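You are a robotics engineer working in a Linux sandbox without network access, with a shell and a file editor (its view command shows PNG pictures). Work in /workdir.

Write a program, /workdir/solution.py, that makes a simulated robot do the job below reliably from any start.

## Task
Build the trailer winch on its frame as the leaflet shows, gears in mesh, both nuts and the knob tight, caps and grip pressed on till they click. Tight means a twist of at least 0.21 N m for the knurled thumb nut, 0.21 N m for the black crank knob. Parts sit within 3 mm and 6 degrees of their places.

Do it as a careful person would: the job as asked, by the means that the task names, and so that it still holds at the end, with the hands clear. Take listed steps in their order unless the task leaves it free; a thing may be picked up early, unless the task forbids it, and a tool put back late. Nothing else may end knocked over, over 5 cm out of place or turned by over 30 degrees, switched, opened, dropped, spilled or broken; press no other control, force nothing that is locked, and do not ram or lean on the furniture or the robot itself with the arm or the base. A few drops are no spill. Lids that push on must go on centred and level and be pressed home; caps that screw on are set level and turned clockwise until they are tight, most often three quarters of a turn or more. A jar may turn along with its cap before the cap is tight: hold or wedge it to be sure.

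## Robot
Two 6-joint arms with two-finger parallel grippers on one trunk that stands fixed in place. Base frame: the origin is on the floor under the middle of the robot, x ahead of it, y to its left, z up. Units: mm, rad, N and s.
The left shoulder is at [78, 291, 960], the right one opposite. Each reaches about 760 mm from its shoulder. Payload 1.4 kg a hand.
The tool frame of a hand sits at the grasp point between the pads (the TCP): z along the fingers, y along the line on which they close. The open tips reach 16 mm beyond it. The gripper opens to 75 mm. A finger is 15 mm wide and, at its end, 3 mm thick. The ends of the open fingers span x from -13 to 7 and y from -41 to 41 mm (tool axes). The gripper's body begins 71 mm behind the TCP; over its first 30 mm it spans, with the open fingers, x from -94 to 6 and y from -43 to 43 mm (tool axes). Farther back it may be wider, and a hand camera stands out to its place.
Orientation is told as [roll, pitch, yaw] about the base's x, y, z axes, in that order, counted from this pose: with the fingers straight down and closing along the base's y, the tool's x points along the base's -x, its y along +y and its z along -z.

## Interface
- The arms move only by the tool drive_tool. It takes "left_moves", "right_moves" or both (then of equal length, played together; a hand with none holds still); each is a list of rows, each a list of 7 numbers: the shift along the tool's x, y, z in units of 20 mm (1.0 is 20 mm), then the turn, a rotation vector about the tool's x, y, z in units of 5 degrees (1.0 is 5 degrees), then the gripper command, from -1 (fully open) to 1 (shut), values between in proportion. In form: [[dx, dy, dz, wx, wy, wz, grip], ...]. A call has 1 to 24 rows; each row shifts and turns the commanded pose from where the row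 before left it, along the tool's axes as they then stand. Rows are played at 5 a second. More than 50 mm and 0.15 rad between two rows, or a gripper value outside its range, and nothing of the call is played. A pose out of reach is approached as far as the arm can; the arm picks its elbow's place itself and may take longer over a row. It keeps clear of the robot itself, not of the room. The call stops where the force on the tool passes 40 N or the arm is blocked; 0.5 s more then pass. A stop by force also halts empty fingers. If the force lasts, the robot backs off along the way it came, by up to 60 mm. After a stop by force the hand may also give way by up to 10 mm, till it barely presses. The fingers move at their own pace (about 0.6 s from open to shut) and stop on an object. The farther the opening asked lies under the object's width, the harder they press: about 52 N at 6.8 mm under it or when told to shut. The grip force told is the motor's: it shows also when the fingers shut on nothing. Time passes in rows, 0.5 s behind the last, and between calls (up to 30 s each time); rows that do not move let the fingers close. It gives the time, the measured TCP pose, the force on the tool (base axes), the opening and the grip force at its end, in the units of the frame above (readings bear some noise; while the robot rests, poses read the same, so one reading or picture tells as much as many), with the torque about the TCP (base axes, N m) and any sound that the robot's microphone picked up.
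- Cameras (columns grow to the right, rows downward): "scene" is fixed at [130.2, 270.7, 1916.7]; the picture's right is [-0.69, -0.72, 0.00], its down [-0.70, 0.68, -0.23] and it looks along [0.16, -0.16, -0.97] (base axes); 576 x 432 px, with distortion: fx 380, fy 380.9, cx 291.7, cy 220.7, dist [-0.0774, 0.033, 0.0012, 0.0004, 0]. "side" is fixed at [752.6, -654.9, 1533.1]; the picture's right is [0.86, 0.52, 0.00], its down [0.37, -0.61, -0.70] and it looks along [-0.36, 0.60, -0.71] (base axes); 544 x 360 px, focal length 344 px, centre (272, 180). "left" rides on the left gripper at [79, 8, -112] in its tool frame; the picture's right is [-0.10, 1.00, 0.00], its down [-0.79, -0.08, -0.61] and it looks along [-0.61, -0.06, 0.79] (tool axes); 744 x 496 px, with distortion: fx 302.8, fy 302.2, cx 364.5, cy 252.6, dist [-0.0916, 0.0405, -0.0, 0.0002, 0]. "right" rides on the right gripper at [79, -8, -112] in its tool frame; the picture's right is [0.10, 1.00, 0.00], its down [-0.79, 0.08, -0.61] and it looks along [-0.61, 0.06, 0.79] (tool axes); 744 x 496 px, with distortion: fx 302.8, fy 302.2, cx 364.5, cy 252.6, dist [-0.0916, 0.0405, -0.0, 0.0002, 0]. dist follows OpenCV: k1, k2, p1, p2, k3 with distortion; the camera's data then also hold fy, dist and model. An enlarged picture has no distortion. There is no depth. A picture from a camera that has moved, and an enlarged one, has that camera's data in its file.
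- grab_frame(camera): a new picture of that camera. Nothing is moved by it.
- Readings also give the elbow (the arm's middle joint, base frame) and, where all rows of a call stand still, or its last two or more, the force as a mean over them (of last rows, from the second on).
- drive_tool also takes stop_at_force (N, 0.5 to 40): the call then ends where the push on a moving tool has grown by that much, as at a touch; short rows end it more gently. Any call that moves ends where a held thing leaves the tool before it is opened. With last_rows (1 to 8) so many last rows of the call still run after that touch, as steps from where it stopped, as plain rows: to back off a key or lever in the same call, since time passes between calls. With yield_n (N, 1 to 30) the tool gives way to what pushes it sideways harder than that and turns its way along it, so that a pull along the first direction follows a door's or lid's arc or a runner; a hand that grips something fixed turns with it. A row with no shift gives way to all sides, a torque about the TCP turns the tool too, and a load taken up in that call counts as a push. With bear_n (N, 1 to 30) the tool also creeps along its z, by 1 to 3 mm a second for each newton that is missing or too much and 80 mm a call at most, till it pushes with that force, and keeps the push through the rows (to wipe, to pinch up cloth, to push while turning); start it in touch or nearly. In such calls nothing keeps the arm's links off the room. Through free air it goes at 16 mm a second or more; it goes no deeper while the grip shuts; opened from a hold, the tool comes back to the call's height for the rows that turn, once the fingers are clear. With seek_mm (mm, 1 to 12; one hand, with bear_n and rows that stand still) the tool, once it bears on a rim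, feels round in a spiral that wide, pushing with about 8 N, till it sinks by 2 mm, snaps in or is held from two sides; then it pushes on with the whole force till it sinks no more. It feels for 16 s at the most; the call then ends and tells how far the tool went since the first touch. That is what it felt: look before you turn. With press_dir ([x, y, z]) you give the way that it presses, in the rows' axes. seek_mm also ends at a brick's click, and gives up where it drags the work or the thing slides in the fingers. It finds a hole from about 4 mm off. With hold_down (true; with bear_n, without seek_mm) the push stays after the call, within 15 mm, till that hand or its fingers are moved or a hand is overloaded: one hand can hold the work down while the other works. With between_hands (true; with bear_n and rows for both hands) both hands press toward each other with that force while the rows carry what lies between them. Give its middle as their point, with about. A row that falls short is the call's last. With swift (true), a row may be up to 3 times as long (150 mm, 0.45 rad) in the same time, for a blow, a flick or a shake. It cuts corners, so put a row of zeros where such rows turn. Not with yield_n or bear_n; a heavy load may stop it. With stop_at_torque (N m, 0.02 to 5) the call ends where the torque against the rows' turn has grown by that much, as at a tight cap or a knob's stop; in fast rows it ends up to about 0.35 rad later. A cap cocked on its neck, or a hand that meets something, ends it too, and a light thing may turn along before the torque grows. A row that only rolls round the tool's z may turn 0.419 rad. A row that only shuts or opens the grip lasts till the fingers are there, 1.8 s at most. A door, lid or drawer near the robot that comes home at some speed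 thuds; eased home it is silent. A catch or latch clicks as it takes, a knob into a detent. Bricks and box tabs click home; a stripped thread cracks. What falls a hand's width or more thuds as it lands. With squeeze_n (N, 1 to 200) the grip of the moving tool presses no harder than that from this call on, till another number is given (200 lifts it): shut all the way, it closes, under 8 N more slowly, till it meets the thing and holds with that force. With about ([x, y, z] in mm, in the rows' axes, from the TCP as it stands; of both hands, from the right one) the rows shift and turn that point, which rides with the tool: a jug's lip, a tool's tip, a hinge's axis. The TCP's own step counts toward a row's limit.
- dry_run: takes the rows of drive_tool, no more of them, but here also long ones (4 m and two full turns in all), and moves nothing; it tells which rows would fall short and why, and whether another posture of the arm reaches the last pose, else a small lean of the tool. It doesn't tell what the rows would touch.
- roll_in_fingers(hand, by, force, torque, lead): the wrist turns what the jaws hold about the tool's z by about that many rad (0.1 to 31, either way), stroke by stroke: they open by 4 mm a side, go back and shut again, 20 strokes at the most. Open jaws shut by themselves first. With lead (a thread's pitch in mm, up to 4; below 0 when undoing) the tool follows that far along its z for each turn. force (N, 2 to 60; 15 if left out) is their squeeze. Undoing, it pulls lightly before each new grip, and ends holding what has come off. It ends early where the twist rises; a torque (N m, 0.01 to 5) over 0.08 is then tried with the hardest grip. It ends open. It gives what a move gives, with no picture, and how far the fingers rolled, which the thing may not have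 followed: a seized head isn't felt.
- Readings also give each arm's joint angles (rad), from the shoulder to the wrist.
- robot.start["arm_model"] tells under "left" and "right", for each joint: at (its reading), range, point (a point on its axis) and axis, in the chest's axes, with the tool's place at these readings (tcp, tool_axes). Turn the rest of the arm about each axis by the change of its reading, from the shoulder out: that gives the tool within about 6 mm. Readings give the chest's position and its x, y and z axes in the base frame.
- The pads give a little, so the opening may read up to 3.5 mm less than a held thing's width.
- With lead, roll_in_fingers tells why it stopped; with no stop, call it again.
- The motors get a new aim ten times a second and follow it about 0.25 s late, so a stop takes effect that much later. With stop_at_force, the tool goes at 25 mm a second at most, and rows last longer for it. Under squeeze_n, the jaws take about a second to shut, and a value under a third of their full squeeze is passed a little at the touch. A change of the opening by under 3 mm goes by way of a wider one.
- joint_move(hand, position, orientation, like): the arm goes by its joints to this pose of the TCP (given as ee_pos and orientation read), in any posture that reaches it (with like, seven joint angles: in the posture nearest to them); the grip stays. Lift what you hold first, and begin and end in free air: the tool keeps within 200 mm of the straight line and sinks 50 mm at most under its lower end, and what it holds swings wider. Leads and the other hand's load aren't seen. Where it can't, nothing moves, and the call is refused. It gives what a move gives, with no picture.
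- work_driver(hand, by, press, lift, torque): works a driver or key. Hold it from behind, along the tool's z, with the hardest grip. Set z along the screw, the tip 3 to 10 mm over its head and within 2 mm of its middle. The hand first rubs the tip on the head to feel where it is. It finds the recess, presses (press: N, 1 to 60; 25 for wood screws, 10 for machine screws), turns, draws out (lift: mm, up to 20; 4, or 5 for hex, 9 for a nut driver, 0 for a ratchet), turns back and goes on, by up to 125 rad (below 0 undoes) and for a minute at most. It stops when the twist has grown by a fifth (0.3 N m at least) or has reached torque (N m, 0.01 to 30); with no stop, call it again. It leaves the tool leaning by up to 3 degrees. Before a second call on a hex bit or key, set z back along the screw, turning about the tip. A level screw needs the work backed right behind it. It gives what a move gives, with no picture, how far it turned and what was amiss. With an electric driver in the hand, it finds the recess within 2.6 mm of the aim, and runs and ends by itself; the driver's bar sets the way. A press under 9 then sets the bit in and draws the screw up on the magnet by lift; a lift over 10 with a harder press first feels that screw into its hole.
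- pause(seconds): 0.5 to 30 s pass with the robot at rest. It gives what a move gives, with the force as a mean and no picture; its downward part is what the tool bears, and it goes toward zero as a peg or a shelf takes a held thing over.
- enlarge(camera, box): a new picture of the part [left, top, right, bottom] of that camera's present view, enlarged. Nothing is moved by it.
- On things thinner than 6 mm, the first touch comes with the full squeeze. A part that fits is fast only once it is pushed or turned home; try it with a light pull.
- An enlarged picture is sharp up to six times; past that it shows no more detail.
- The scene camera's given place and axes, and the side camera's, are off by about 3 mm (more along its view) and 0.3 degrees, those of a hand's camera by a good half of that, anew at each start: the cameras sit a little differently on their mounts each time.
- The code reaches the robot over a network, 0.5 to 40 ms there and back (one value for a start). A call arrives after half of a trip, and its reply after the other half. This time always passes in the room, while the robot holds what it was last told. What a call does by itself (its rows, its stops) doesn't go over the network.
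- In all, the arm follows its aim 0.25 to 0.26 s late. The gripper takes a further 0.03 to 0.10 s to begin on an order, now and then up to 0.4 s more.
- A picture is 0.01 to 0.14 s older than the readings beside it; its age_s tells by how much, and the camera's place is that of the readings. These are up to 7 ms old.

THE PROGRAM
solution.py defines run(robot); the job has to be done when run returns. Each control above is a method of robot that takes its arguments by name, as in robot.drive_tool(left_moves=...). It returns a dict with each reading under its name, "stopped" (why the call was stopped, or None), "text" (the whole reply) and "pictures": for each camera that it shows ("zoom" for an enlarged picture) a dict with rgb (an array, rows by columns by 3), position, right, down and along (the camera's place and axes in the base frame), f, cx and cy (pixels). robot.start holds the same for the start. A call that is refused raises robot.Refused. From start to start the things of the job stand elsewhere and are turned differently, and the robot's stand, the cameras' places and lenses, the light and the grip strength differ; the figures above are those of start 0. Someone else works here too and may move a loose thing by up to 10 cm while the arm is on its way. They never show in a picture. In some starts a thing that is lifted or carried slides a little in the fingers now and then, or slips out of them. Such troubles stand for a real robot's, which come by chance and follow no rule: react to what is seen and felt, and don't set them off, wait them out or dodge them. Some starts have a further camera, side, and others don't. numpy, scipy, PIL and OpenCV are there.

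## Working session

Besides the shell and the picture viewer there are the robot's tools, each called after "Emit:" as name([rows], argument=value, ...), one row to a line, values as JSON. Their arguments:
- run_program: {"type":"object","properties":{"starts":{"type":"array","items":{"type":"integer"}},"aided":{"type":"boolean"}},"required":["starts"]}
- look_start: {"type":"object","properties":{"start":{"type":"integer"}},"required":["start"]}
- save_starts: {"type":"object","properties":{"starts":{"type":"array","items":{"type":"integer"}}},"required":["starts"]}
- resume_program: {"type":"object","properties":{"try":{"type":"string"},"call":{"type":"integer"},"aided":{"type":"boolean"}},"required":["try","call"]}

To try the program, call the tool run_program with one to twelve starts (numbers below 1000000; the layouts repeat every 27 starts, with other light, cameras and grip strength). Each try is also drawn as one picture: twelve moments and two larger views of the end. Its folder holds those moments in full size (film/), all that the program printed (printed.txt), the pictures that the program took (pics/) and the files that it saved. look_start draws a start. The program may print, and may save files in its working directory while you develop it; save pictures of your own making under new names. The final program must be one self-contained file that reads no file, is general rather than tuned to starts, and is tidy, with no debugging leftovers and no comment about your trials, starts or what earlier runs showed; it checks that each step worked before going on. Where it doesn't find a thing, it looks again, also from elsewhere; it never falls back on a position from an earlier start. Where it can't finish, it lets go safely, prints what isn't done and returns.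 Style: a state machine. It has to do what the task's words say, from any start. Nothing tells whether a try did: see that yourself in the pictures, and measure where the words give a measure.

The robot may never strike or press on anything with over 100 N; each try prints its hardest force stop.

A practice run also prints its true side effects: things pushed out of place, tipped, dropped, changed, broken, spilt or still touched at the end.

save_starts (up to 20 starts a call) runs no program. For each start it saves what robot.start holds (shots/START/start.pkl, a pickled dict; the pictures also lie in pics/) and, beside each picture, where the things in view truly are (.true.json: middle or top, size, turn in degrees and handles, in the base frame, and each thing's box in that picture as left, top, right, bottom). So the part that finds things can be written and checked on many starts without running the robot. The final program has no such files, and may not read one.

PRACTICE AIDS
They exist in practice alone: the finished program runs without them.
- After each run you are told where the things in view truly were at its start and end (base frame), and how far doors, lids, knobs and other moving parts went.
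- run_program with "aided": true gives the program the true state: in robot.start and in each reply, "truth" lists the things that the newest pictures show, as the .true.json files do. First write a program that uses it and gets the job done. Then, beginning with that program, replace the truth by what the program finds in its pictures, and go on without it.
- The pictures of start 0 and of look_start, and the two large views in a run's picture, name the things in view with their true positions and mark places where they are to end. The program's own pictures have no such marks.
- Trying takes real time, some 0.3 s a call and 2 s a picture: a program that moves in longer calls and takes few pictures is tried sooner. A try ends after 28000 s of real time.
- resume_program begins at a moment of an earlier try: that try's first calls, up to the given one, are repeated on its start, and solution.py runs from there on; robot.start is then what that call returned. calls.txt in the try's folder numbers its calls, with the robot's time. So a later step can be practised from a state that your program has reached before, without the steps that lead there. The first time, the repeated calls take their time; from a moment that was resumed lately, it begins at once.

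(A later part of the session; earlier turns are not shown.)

```bash
cd /workdir; wc -l src/*.py dev/*.py | tail -60; tail -40 /tmp/fake.txt | cut -c1-200
```

```text
   150 src/a_geometry.py
   178 src/b_shapes.py
   176 src/c_parts.py
   222 src/d_vision.py
   136 src/e_survey.py
    64 src/f_tracker.py
   342 src/g_arm.py
   224 src/h_scene.py
   157 src/i_routes.py
   235 src/j_plans.py
    69 src/k_steps.py
   268 src/l_skills.py
   232 src/m_fastening.py
   172 src/n_main.py
    41 dev/arm0.py
    12 dev/bias.py
    14 dev/c1.py
    36 dev/c2.py
    20 dev/c3.py
     5 dev/c4.py
    29 dev/cam.py
    24 dev/drv.py
     9 dev/ed.py
    43 dev/fake.py
    38 dev/fing.py
    17 dev/g1.py
    63 dev/hook.py
    39 dev/kin.py
    14 dev/leaf.py
    15 dev/m1.py
     9 dev/m2.py
    13 dev/m3.py
    54 dev/obs.py
    10 dev/ortho.py
    13 dev/p1.py
    24 dev/p2.py
     6 dev/r1.py
    19 dev/r2.py
    16 dev/r3.py
    15 dev/r4.py
    20 dev/rp.py
     8 dev/s1.py
    25 dev/s2.py
    12 dev/sheet.py
    40 dev/shp.py
    30 dev/t1.py
     8 dev/t2.py
    23 dev/t3.py
    23 dev/t4.py
    18 dev/t5.py
    32 dev/t6.py
    15 dev/t7.py
     7 dev/t8.py
    17 dev/t9.py
    32 dev/tune.py
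    11 dev/util.py
  3544 total
[363] CK recover shaft
[369]   route left [ -9.  -9.  -9.  -9.  -9.  -9. -11. -11. -12. -11.]
[374] CK fit shaft
[374]   route right [33.]
[376]   route left [19. 19. 19. 19. 19. 19. 19. 17. 19. 17.]
[376]   route left [ -1.  -1.  -1.  -1.  -4.  -7.  -9. -10. -10. -10.]
[376]   vantage left moves 0.27
[381]   off [ -8.97 -15.42  71.85  -0.63   0.28  -0.05] sd [13.31 10.65  2.84]
[383]   off [ 1.33 -3.73 -1.08 -0.7   0.33  0.05] sd [12.85 10.8   2.85]
[383]   settle [ -5.6  24.5 -17.2  20.2   0.   -6.4] miss 3.9 dz -6.1 [-0. -0. -0.  0.  0.  0.]
[385]   settle [ 0. -0. -0.  0.  0.  0.] miss 0.2 dz 0.1 [-0. -0. -0.  0.  0.  0.]
[385]   drop 0.0
[385]   lined up [ 1.08  2.39 20.46  0.72 -0.32 -0.  ] [ 0.  -0.4 -0.6] 13
[386]   sink 10.6 left -5.5
[386]   sunk [-1.93 -4.28  4.38 -1.21  0.55  0.  ] [ 0.  -0.4 -0.6] 13
[386]   off [ -1.93  -4.28 -11.02  -1.21   0.55   0.  ] sd [12.91 10.89  2.88]
[387]   off [ 1.02  2.27 20.17  0.7  -0.31 -0.  ] sd [12.98 10.8   2.9 ]
[388]   off [-1.17 -2.59 -1.08 -0.71  0.32  0.  ] sd [12.94 10.86  2.88]
[388]   settle [  0.   24.5 -17.2  20.2   0.    0. ] miss 2.8 dz -6.1 [-0. -0. -0.  0.  0.  0.]
[391]   settle [ 0. -0. -0.  0.  0.  0.] miss 0.2 dz 0.1 [ 0. -0. -0.  0.  0.  0.]
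[391]   drop 0.0
[391]   lined up [ 1.08  2.39 20.46  0.72 -0.32 -0.  ] [ 0.  -0.4 -0.6] 13
[392]   sink 10.6 left -5.5
[392]   sunk [-1.93 -4.28  4.38 -1.21  0.55  0.  ] [ 0.  -0.4 -0.6] 13
[392]   off [ -1.93  -4.28 -11.02  -1.21   0.55   0.  ] sd [12.91 10.89  2.88]
[393]   off [ 1.02  2.27 20.17  0.7  -0.31 -0.  ] sd [12.98 10.8   2.9 ]
[394]   off [-1.17 -2.59 -1.08 -0.71  0.32  0.  ] sd [12.94 10.86  2.88]
[394]   settle [  0.   24.5 -17.2  20.2   0.    0. ] miss 2.8 dz -6.1 [ 0. -0. -0.  0.  0.  0.]
[397]   settle [-0. -0. -0.  0.  0.  0.] miss 0.2 dz 0.1 [-0. -0. -0.  0.  0.  0.]
[397]   drop 0.0
[397]   lined up [ 1.08  2.39 20.46  0.72 -0.32 -0.  ] [ 0.  -0.4 -0.6] 13
[398]   sink 10.6 left -5.5
[398]   sunk [-1.93 -4.28  4.38 -1.21  0.55  0.  ] [ 0.  -0.4 -0.6] 13
[398]   off [ -1.93  -4.28 -11.02  -1.21   0.55   0.  ] sd [12.91 10.89  2.88]
[399] MISHAP Stopped('the shaft does not go on')
[399] CK give_up shaft
[402]   route left [ -9.  -9.  -9.  -9.  -9.  -9. -11. -11. -12. -11.]
[411]   route right [-2. -2. -2. -1.  7. 19. 40.]
[417]   sink 3.3 left -5.3
[421]   route right [ 15.  15.  15.  15.  15.  15.  15. -16.  -5. -16.]
```

```bash
cd /workdir; cat src/l_skills.py
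```

```text
from k_steps import *

# ------------------------------------------------------------------ skills

SQUEEZE = 30


def slid(thing):
    """How far a held thing may have slid and rolled between the pads."""
    carry = adjoint(inv(thing.local) @ pose((0, 0, 10)))
    return carry @ spread(2.5, 0.5, 2.5, 0.03, 0.08, 0.03) @ carry.T + spread(0, 0, 0, 0, 0, 0.06)


def headroom(scene, thing, place):
    """How far above that place the thing is clear of all that stands close by."""
    outline = apply(place, part_skin(thing.kind))[::4] * (1, 1, 0)
    outline = np.vstack([outline, np.c_[circle(25, place[:2, 3])[::8], np.zeros(12)]])
    things = neighbours(scene, place[:3, 3], thing, scene.leaflet)
    for height in range(160, 0, -10):
        if clearance(outline + UP * (place[2, 3] + height), things) < 12:
            return height + 10
    return 10


def reach_over(scene, arm, tool, height):
    """Brings the tool above that pose, with the way down to it free."""
    goal = arm.reach(raised(tool, height))
    travel(scene, arm, goal, np.linspace(goal, arm.reach(tool), 4))


def watch(scene, arm, thing, extra):
    if not scene.look_at(arm, thing, extra) and not scene.look_at(arm, thing, 5 * extra):
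        raise Lost(f"the {thing.kind} is not in sight")


def close_on(scene, thing, grasp, extra):
    """Grips the thing where it stands."""
    arm = grasp.arm
    arm.opening = grasp.opening
    hover = max(thing.shape.height - grasp.tool[2, 3] + 38, 30)
    reach_over(scene, arm, thing.pose @ grasp.tool, hover)
    watch(scene, arm, thing, extra)
    arm.slide(raised(thing.pose @ grasp.tool, 5))
    watch(scene, arm, thing, extra / 4)
    goal = thing.pose @ grasp.tool
    arm.settle(goal, above=5, within=1.3)
    arm.sink(arm.at[2] - goal[2, 3])
    note("  take err", apply(inv(goal), arm.at))
    arm.grip(0, SQUEEZE)
    note("  width", arm.width, "of", grasp.hold.width, apply(inv(goal), arm.at))
    if abs(arm.width + 1 - grasp.hold.width) > 4.5:
        raise Lost(f"the fingers missed the {thing.kind}")


def take(scene, thing, grasp):
    arm = grasp.arm
    close_on(scene, thing, grasp, standing_doubt(thing.kind, 3) + spread(0, 0, 1, 0, 0, 0))
    height = 25 if thing.carrier is None else headroom(scene, thing, thing.pose)
    attach(scene, arm, thing, grasp)
    arm.slide(raised(arm.pose, height), 6)
    watch(scene, arm, thing, slid(thing))


def attach(scene, arm, thing, grasp):
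    """Notes that the pads have centred the thing between them and carry it."""
    tracker = scene.tracker
    tracker.hand_over(thing, arm)
    between_pads = thing.pose @ grasp.tool
    carry = adjoint(grasp.tool)
    tracker.loosen(thing, carry @ spread(0.5, 2, 0.5, 0.02, 0.015, 0.02) @ carry.T)
    tracker.measure(tracker.slopes(thing, arm, between_pads)[1:2],
                    -apply(inv(arm.pose), between_pads[:3, 3])[1:2], spread(0.4))
    arm.held = thing
    arm.load = WEIGHTS.get(thing.kind, 0.2), apply(thing.local, thing.shape.bounds.mean(0))


def let_go(scene, arm, carrier, spare=10.0):
    arm.unload(carrier)
    arm.aim = arm.q
    arm.grip(arm.width + spare)


def set_down(scene, arm, place):
    thing = arm.held
    reach_over(scene, arm, place @ inv(thing.local), 25)
    scene.look_around(arm)
    scene.look_at(arm, thing, slid(thing))
    goal = place @ inv(thing.local)
    arm.slide(raised(goal, 5))
    arm.sink(arm.at[2] - goal[2, 3] + 1)
    let_go(scene, arm, None, ELBOW_ROOM)
    thing.local = upright(*thing.at[:2], place[2, 3], yaw_of(thing.pose))
    scene.tracker.enter(thing, standing_doubt(thing.kind, 1.5))
    arm.slide(raised(arm.pose, thing.shape.height + 15))


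def back_off(scene, arm):
    """After a mishap: opens a hand that carries nothing, and raises the hand clear."""
    arm.aim = arm.q
    with contextlib.suppress(Stopped, Lost):
        arm.grip(0 if arm.held else arm.opening or arm.width + 14, arm.squeeze)
    if arm.at[2] < 930:
        path = arm.line(raised(arm.pose, min(960 - arm.at[2], 110 if arm.held else 60)), 10)
        with contextlib.suppress(Stopped, Lost):
            arm.follow(path)


def push_till_click(arm, tool, point, forces):
    """Pushes a point of the tool down toward that pose, harder and harder; tells whether something clicked."""
    clicks = arm.clicks
    for force in forces:
        with arm.bearing(force, point):
            arm.play([arm.reach(raised(tool, -1))] * 3)
        note("  push", force, arm.clicks - clicks, arm.at - tool[:3, 3], arm.force)
        if arm.clicks > clicks or arm.at[2] < tool[2, 3] - 6:
            break
    arm.play([arm.q] * 2)
    return arm.clicks > clicks


class Fitting:
    """Puts the part in one hand on its pin while the other hand's camera looks on."""

    def __init__(self, scene, arm, step, target):
        self.scene, self.arm, self.step, self.thing = scene, arm, step, arm.held
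        self.helper, self.guide = arm.partner, scene.one(step.guide)
        self.yaw = yaw_of(inv(self.guide.pose) @ target)
        self.clicks = arm.clicks
        self.over = max(headroom(scene, self.thing, self.place(0)), step.depth + 15)

    def place(self, height):
        return seat_of(self.scene, self.step, self.yaw) @ pose(UP * height)

    def tool(self, height):
        return self.place(height) @ inv(self.thing.local)

    @property
    def height(self):
        return apply(inv(self.place(0)), self.thing.at)[2]

    @property
    def aside(self):
        return norm(apply(inv(self.place(0)), self.thing.at)[:2])

    @property
    def clicked(self):
        return self.arm.clicks > self.clicks

    def approach(self):
        scene, arm = self.scene, self.arm
        reach_over(scene, arm, self.tool(0), self.over)
        mouth = self.tool(self.step.depth + 4)
        radius = min(self.thing.shape.bounds[1, 1], 14)
        points = apply(self.place(self.step.depth),
                       [(*p, z) for r, z in ((4, -3), (radius, 5), (radius, 14)) for p in circle(r)[::9]])
        keep_off = swept(arm, [arm.reach(self.tool(h)) for h in (0, self.over / 2, self.over + 20)])
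        screens = [t for t in scene.things if t not in (self.thing, self.guide)] + arm.gripper(mouth)
        path = vantage(scene, self.helper, points, screens, keep_off, (mouth @ arm.mount)[:3, 3])
        self.helper.opening = FULL_OPENING
        if path:
            self.helper.follow(path)
        elif self.helper.width < FULL_OPENING - 5:
            self.helper.grip(FULL_OPENING)

    def look(self, *arms):
        """Sees the part and the top of its pin in the same pictures."""
        scene, seen = self.scene, False
        for arm in arms:
            pin = apply(self.place(self.step.depth), list(itertools.product((-12, 12), (-12, 12), (-25, 5))))
            view = scene.picture(arm, np.vstack([pin, corners_of(self.thing)]))
            for fixed in dict.fromkeys([scene.one("frame"), self.guide]):
                scene.sight(view, fixed)
            seen |= scene.sight(view, self.thing, slid(self.thing)) > ENOUGH
            show(scene.aimed(view), [self.thing, self.guide])  # DEV
        note("  off", step_of(inv(self.place(self.step.depth)) @ self.thing.pose) * (1, 1, 1, 57.3, 57.3, 57.3), "sd",
             np.sqrt(np.diag(scene.tracker.expect(scene.tracker.slopes(self.thing, self.guide, self.thing.pose))))[:3])
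        if not seen:
            watch(scene, self.arm, self.thing, 3 * slid(self.thing))

    def line_up(self):
        arm, depth = self.arm, self.step.depth
        self.look(arm)
        arm.slide(self.tool(depth + 7))
        for _ in range(3):
            before = self.thing.local
            self.look(self.helper, arm)
            arm.settle(self.tool(depth - 1), self.thing.local[:3, 3], above=6)
            if distance_between(before, self.thing.local, 50) < 3:
                break

    def report(self, tag):  # DEV
        note("  " + tag, step_of(inv(self.place(0)) @ self.thing.pose) * (1, 1, 1, 57.3, 57.3, 57.3),  # DEV
             self.arm.force, self.arm.width)  # DEV

    def enter(self):
        """Sinks onto the top of the pin; tells whether the part has caught it."""
        arm, depth = self.arm, self.step.depth
        self.report("lined up")  # DEV
        arm.sink(self.height - depth + 5.5, 3)
        self.report("sunk")  # DEV
        if self.height > depth - 3 or self.step.fix == "screw":
            with arm.bearing(3, self.thing.local[:3, 3]):
                arm.shiver(arm.reach(self.tool(self.height - 1)), 6)
            self.report("nudged")  # DEV
        if self.height < depth - 4 and self.aside < 2.5 and not self.step.fix:
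            return True
        self.look(self.helper, arm)
        return self.aside < (1.8 if self.height > depth - 3 else 3.0)

    def stir(self, radius, twist):
        """Leans on the part and stirs it, so that it finds its way down."""
        arm, path, low = self.arm, [], self.place(self.height - 8)
        for angle in np.arange(13) * np.pi / 3:
            stir = upright(*polar(radius * min(1, 0.5 + angle / 8), angle), 0, twist * np.sin(angle / 2))
            path.append(arm.reach(low @ stir @ inv(self.thing.local)))
        arm.follow([*path, arm.reach(low @ inv(self.thing.local))])

    def lower(self, height, slack):
        """Goes down to that height over the seat; tells whether it got within the slack of it."""
        twist = 4 * DEG if self.thing.kind in ("shaft", "crank", "ring") else 0.0
        self.arm.slide(self.tool(height - 1.5), 7)
        self.report("lowered")  # DEV
        for radius in (0, 1.5, 3.0):
            if self.height < height + slack:
                break
            if radius:
                self.stir(radius, twist * radius)
            if self.height > height + 8:
                self.arm.slide(self.tool(max(height, self.height - 25)), 7)
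            self.arm.shiver(self.arm.reach(self.tool(max(height - 3, self.height - 12))), 6)
            self.report("wiggled")  # DEV
        return self.height < height + slack and self.aside < 4.5

    def insert(self):
        """Tells whether the part went down as far as the gripper can follow it."""
        arm, depth = self.arm, self.step.depth
        things = neighbours(self.scene, self.place(0)[:3, 3], self.thing)
        drop = min(drop_height(self.tool(0), arm.width, things, depth)[0], max(depth - 6, 0))
        note("  drop", drop)
        if not self.enter():
            return False
        if self.step.fix == "screw":
            return self.height < depth + 1
        if depth - drop > 20 and not self.lower(depth - 12, 7):
            return False
        if self.step.fix != "press":
            return self.lower(drop, min(3 + drop, 7))
        if not self.lower(0, min(depth - 2, 8)):
            return False
        if not self.clicked:
            push_till_click(arm, self.tool(0), self.thing.local[:3, 3], (5, 10, 15, 20))
        return True

    def release(self):
        let_go(self.scene, self.arm, self.guide)
        self.arm.slide(raised(self.arm.pose, max(self.over - self.height, 25)))

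    def check(self):
        """Looks where the part has come to rest; tells whether it is on its pin."""
        scene, thing = self.scene, self.thing
        fell = np.clip(self.height, 0, 25)
        yaw = yaw_of(inv(self.guide.pose) @ thing.pose)
        thing.carrier, thing.local = self.guide, upright(*self.step.at, self.step.seat, yaw)
        scene.tracker.enter(thing, spread(0.4, 0.4, 0.7, 0.01, 0.01, 0.03))
        extra = spread(0.3, 0.3, 3 + fell / 2.5, 0.03, 0.03, 0.1)
        seen = [scene.look_at(arm, thing, extra, thing.kind == "drum") for arm in (self.arm, self.helper)]
        self.report("CHECK " + thing.kind + str(seen))  # DEV
        return any(seen)
```

```bash
cd /workdir; cat src/g_arm.py
```

```text
from f_tracker import *

# -------------------------------------------------------------------- arms
# The six joints: swing, shoulder, elbow, wrist pitch, wrist yaw, roll.

SIDES = {"left": 1, "right": -1}
LINKS = np.array([264.0, 252.24, 74.0])
ELBOW_KINK = 0.24017
WRIST_TO_TCP = np.array([44.0, 0.0, 166.3])
JOINT_AXES = np.array([(0, 0, 1), (0, 1, 0), (0, 1, 0), (0, 1, 0), (-1, 0, 0), (0, 0, 1)], float)
JOINT_LOW = np.array([-2.0, -0.9, 0.34, -1.536, -1.536, -2.059])
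JOINT_HIGH = np.array([2.0, 2.059, 2.7, 1.536, 1.536, 2.059])
# Each link's mass in kg, and where it lies from the link's joint.
MASSES = ((1.2, (0, 0, 132)), (1.0, (0, 0, 126)), (0.45, (0, 0, 37)), (0.4, (0, 0, 20)),
          (0.6, (0, 0, 80)))
STIFFNESS = np.array([80, 80, 80, 10, 10, 10]) * 1e3    # N mm to a rad
FRICTION = np.array([7, 16, 13, 12, 12, 8]) * 1e-3       # as dead bands
FULL_OPENING = 75.0
NO_FORCE = (0.0, (0, 0, 0))    # an upward force that the tool exerts, and the point where it does
# An arm's errors: joint offsets, bending under weight, shift and lean of its foot, link lengths,
# and what is left at the tool in the present posture.
OFFSETS, BENDING, FOOT, LENGTHS, REST = np.split(np.arange(24), [6, 10, 15, 18])
REST_DOUBT = spread(0.4, 0.4, 0.4, 0.002, 0.002, 0.002)
ARM_DOUBT = block_diag(spread(0.6, 0.8, 1.0, 3.5, 2.8, 3.0) * DEG ** 2,
                       spread(0.3, 2, 3, 6) * 1e-6, spread(20, 12, 7, 0.014, 0.014),
                       spread(1, 1, 1), REST_DOUBT)


def chain(q, links=LINKS):
    """The poses of the six joints and of the tool, from the arm's foot."""
    frames = [pose(axes=rz(q[0]))]
    for shift, axes in (((20, 0, 0), ry(q[1])), ((0, 0, links[0]), ry(q[2] - ELBOW_KINK)),
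                        ((0, 0, links[1]), ry(q[3] + ELBOW_KINK)), ((0, 0, links[2]), rx(-q[4])),
                        (0, rz(q[5])), (WRIST_TO_TCP, None)):
        frames.append(frames[-1] @ pose(shift, axes))
    return np.array(frames)


def joints_for(tool, links=LINKS):
    """The joint angles for a tool pose from the foot; the elbow is overbent if out of reach."""
    wrist = apply(tool, -WRIST_TO_TCP)
    swing = bearing(wrist)
    axes = rz(-swing) @ tool[:3, :3]
    pitch, yaw = np.arctan2(axes[0, 2], axes[2, 2]) % (2 * np.pi), np.arcsin(axes[1, 2].clip(-1, 1))
    roll = bearing((rx(yaw) @ ry(-pitch) @ axes)[:, 0])
    out = np.hypot(*wrist[:2]) - 20 - links[2] * np.sin(pitch)
    up = wrist[2] - links[2] * np.cos(pitch)
    cosine = (out ** 2 + up ** 2 - links[0] ** 2 - links[1] ** 2) / (2 * links[0] * links[1])
    bend = np.arccos(np.clip(cosine, -1, 1))
    shoulder = np.arctan2(out, up) - np.arctan2(np.sin(bend), links[0] / links[1] + np.cos(bend))
    elbow = bend + ELBOW_KINK
    return np.array([swing, shoulder, elbow, pitch - shoulder - elbow, yaw, roll])


def jacobian(frames, point):
    axes = np.einsum("nij,nj->ni", frames[:6, :3, :3], JOINT_AXES)
    return np.hstack([np.cross(axes, point - frames[:6, :3, 3]), axes]).T


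def weight_torques(frames):
    """What the arm's own weight puts on each joint, in N m."""
    axes = np.einsum("nij,nj->ni", frames[:6, :3, :3], JOINT_AXES)
    torques = np.zeros(6)
    for link, (mass, centre) in enumerate(MASSES, 1):
        lever = apply(frames[link], centre) - frames[:6, :3, 3]
        moment = lever[:, 0] * axes[:, 1] - lever[:, 1] * axes[:, 0]
        torques[:link + 1] += 9.81e-3 * mass * moment[:link + 1]
    return torques


def leeway(q):
    """How far the joints are from their limits."""
    return min((q - JOINT_LOW).min(), (JOINT_HIGH - q).min())


def tool_axes(heading, tilt):
    """Fingers that close level and lean from straight down toward the heading."""
    return rz(heading) @ ry(-tilt) @ FINGERS_DOWN


class Stopped(Exception):
    """The arm has run into something."""


class Lost(Exception):
    """A part is not where it was believed to be."""


class Arm:
    def __init__(self, robot, hand, tracker):
        self.robot, self.hand, self.tracker = robot, hand, tracker
        self.side = SIDES[hand]
        self.foot = pose((60, 300 * self.side, 960))
        self.carrier = self.held = self.partner = None
        self.errors = np.zeros(len(ARM_DOUBT))
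        self.errors[[1, *BENDING]] = -0.01, 0.0011, 0.0, 0.008, 0.01
        self.sag = np.zeros(6)
        self.load = self.push = NO_FORCE
        self.opening, self.squeeze = FULL_OPENING, 200
        self.q, self.clicks = None, 0
        self.moving = self.adrift = False
        self.read(robot.start)
        self.command, self.aim = self.reading, self.q
        self.eye = Thing("camera", np.eye(4), self)
        self.lens = View(robot.start["pictures"][hand])
        self.mount = inv(self.reading) @ self.lens.camera
        tracker.enter(self, ARM_DOUBT)
        tracker.enter(self.eye, spread(1.7, 1.7, 1.7, 0.003, 0.003, 0.003))
        tracker.measure(tracker.slopes(self, None, pose(self.at))[:3],
                        self.reading[:3, 3] - self.at, spread(10, 10, 8))

    # -- where it is

    def read(self, reply):
        self.width = reply[f"{self.hand}_grip_width"]
        self.force = np.array(reply[f"{self.hand}_contact_force"])
        self.torque = np.array(reply[f"{self.hand}_torque"])
        roll, pitch, yaw = reply[f"{self.hand}_orientation"]
        self.observe(pose(reply[f"{self.hand}_ee_pos"], rz(yaw) @ ry(pitch) @ rx(roll) @ FINGERS_DOWN))

    def observe(self, reading):
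        self.reading = reading
        q = joints_for(inv(self.foot) @ reading)
        if self.q is not None:
            kept = np.exp(-norm(q - self.q) / 0.5)
            self.errors[REST] *= kept
            self.tracker.fade(self.tracker.slots[self][REST], kept, (1 - kept ** 2) * REST_DOUBT)
        self.q, self._slopes = q, None
        self.correct(0)

    def correct(self, step):
        self.errors = self.errors + step
        self.pose = self.frames(self.q)[-1]
        self.at = self.pose[:3, 3]

    def gripper(self, tool=None, width=None):
        tool = self.pose if tool is None else tool
        half = (self.width if width is None else width) / 2
        return [Thing("finger", tool @ pose((0, half, 0))), Thing("thumb", tool @ pose((0, -half, 0))),
                Thing("palm", tool)]

    def slopes(self):
        if self._slopes is None:
            probes = np.sqrt(ARM_DOUBT) * 1e-3
            self._slopes = np.stack([
                step_of(self.frames(self.q, self.errors + d)[-1] @ inv(self.pose)) / d.max()
                for d in probes], 1)
        return self._slopes

    def true_foot(self, errors):
        return self.foot @ nudge(np.r_[errors[FOOT], 0])

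    @staticmethod
    def joint_errors(q, errors):
        return errors[OFFSETS] + np.r_[0, errors[BENDING], 0] * weight_torques(chain(q))

    def frames(self, q, errors=None):
        """Where the joints and the tool truly are when the joints read so."""
        errors = self.errors if errors is None else errors
        frames = self.true_foot(errors) @ chain(q + self.joint_errors(q, errors),
                                                LINKS + errors[LENGTHS])
        frames[-1] = frames[-1] @ nudge(errors[REST])
        return frames

    def solve(self, tool):
        """What the joints read with the tool truly there; None if it is out of reach."""
        q = joints_for(inv(self.true_foot(self.errors)) @ tool @ inv(nudge(self.errors[REST])),
                       LINKS + self.errors[LENGTHS])
        if q[2] <= ELBOW_KINK or leeway(q) < -0.15:
            return None
        q = q - self.joint_errors(q - self.errors[OFFSETS], self.errors)
        return q if leeway(q) > 0.01 else None

    def solve_near(self, tool, least_elbow=0.0):
        """The joints for that pose, drawn in toward the foot as far as is needed to reach it."""
        inward = unit((self.foot[:3, 3] - tool[:3, 3]) * (1, 1, 0))
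        for distance in np.arange(0, 20) ** 2:
            q = self.solve(shifted(tool, inward * distance))
            if q is not None and q[2] > least_elbow:
                return q
        return None

    def reach(self, tool):
        q = self.solve_near(tool)
        if q is None:
            raise Stopped("out of reach")
        return q

    # -- how it moves

    def command_for(self, q):
        """The pose to command, so that the soft joints rest at these angles under their load."""
        frames = chain(q)
        give = sum(jacobian(frames, apply(frames[-1], point))[2] * force / STIFFNESS
                   for force, point in (self.load, self.push))
        return self.foot @ chain(np.clip(q - self.sag + give, JOINT_LOW, JOINT_HIGH))[-1]

    @contextlib.contextmanager
    def bearing(self, force, point):
        """Moves made meanwhile press that point of the tool down with this force."""
        self.push = -force, point
        try:
            yield
        finally:
            self.push = NO_FORCE

    def row(self, step=np.zeros(6)):
        return np.r_[step / np.repeat([20, 5 * DEG], 3), 1 - 2 * self.opening / FULL_OPENING].tolist()

    def rows_through(self, poses):
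        return [self.row(step_of(inv(a) @ b)) for a, b in itertools.pairwise([self.command, *poses])]

    def commands(self, path):
        """A pose for each of these joint angles, and more between them where the step is long."""
        poses = [self.command]
        for before, q in itertools.pairwise([self.q, *path]):
            start, goal = poses[-1], self.command_for(q)
            step = step_of(inv(start) @ goal)
            bending = abs(q[2] - before[2]) / max(0.05, 0.25 * (min(q[2], before[2]) - ELBOW_KINK))
            count = int(max(norm(step[:3]) / 49, norm(step[3:]) / 0.148, bending)) + 1
            poses += [between(start, goal, (k + 1) / count) for k in range(count)]
        return poses[1:]

    def allows(self, path):
        """Whether the robot itself finds that way free."""
        few = path[::-(len(path) // 24 + 1)][::-1]
        try:
            reply = self.robot.dry_run(**{f"{self.hand}_moves": self.rows_through(map(self.command_for, few))})
        except self.robot.Refused:
            return False
        return "short" not in reply["text"]

    def take_in(self, reply):
        for arm in (self, self.partner):
            arm.read(reply)
            arm.clicks += "heard" in reply["text"] and "snap" in reply["text"].split("heard")[1]

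    def drive(self, rows, **options):
        reply = self.robot.drive_tool(**{f"{self.hand}_moves": rows}, squeeze_n=self.squeeze, **options)
        self.take_in(reply)
        self.moving = True
        for row in rows:
            self.command = self.command @ nudge(row[:6] * np.repeat([20, 5 * DEG], 3))
        stop = reply["stopped"] or "out of reach" in reply["text"] and "out of reach"
        if stop:
            self.adrift = True
            for arm in (self, self.partner):
                arm.command, arm.aim = arm.reading, arm.q
        if self.held and self.width < 4:
            raise Lost(f"the {self.unload(None).kind} has slipped out")
        if stop:
            raise Stopped(stop)

    def unload(self, carrier):
        """Notes that what the hand held now rests on that carrier."""
        thing, self.held, self.load = self.held, None, NO_FORCE
        self.tracker.hand_over(thing, carrier)
        return thing

    def anchor(self):
        """After a stop, makes the commanded pose exactly known again; in free air only."""
        if self.adrift:
            angles = Rotation.from_matrix(self.reading[:3, :3] @ FINGERS_DOWN).as_euler("xyz")
            command, self.adrift = self.reading, False
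            with contextlib.suppress(self.robot.Refused):
                self.take_in(self.robot.joint_move(hand=self.hand, position=command[:3, 3].tolist(),
                                                   orientation=angles.tolist()))
                self.command, self.aim = command, self.q

    def play(self, path, **options):
        """Commands these joint angles."""
        rows = self.rows_through(self.commands(path))
        for first in range(0, len(rows), 24):
            self.drive(rows[first:first + 24], **options)
        self.aim = path[-1]

    def rest(self):
        """Waits until the arm stands still."""
        for _ in range(4 * self.moving):
            before = self.reading
            self.take_in(self.robot.pause(seconds=0.5))
            if distance_between(before, self.reading, 150) < 1.5:
                break
        self.moving = False

    def follow(self, path, **options):
        """Goes through these joint angles, each moving joint led by its dead band."""
        led, stuck, sense = [], self.q, np.zeros(6)
        for q in path:
            moving = np.abs(q - stuck) > 1.5e-3
            sense, stuck = np.where(moving, np.sign(q - stuck), sense), np.where(moving, q, stuck)
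            led.append(q + 0.8 * FRICTION * sense)
        self.play([*led, led[-1]], **options)
        self.aim = self.q

    def line(self, goal, stride):
        """The joint angles along the tool's straight way to that pose."""
        step = step_of(inv(self.pose) @ goal)
        count = int(max(norm(step[:3]) / stride, norm(step[3:]) / 0.1)) + 1
        path = [self.solve_near(between(self.pose, goal, (k + 1) / count)) for k in range(count)]
        return [q for q in path if q is not None] or [self.q]

    def slide(self, goal, stride=12.0):
        self.follow(self.line(goal, stride))

    def shiver(self, q, rows=10):
        """A dying shiver, after which friction leaves the joints nearly where they are told."""
        swing = FRICTION * (1, 1, -1, 1, 1, 1)
        self.play([q + swing * (-1) ** (k + 1) * size
                   for k, size in enumerate(np.linspace(1.7, 0.7, rows))] + [q])

    def settle(self, goal, point=(0, 0, 0), above=0.0, within=0.7):
        """Comes to rest in free air where sinking by `above` would bring the point to its goal."""
        self.anchor()
        q, place = self.reach(goal), apply(goal, point)
        way = jacobian(self.frames(q), place)[:3, 1]
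        q[1] += above / way[2]
        for attempt in range(9):
            off = apply(self.pose, point) - place
            miss = norm(off - way * off[2] / way[2] if above else off)
            note("  settle", np.round((self.q - q) * 1e3, 1), "miss %.1f dz %.1f" % (miss, off[2] - above), np.round(self.sag * 1e3))
            turn = norm(rotvec(inv(goal) @ self.pose))
            if max(miss, 0.3 * abs(off[2] - above), 40 * turn) < within * max(1, 0.35 * attempt):
                break
            self.shiver(q)
            self.sag = np.clip(0.95 * self.sag + 0.4 * np.clip(self.q - q, -0.015, 0.015), -0.025, 0.025)

    def sink(self, depth, slack=1.0):
        """Lowers the tool by the shoulder alone, which keeps what settle has gained."""
        shoulder, level = np.eye(6)[1], self.at[2] - depth
        q = self.q - shoulder * depth / jacobian(self.frames(self.q), self.at)[2, 1]
        for lead in (0.8, 1.05, 1.3):
            self.play([q + shoulder * FRICTION * lead] * 2)
            note("  sink", round(depth, 1), "left %.1f" % (self.at[2] - level))
            if self.at[2] < level + slack:
                break
        self.aim = self.q

    def grip(self, opening, squeeze=200):
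        rows = self.rows_through(self.commands([self.aim]))[-23:]
        self.opening, self.squeeze = np.clip(opening, 0, FULL_OPENING), squeeze
        self.drive(rows + [self.row()])
```

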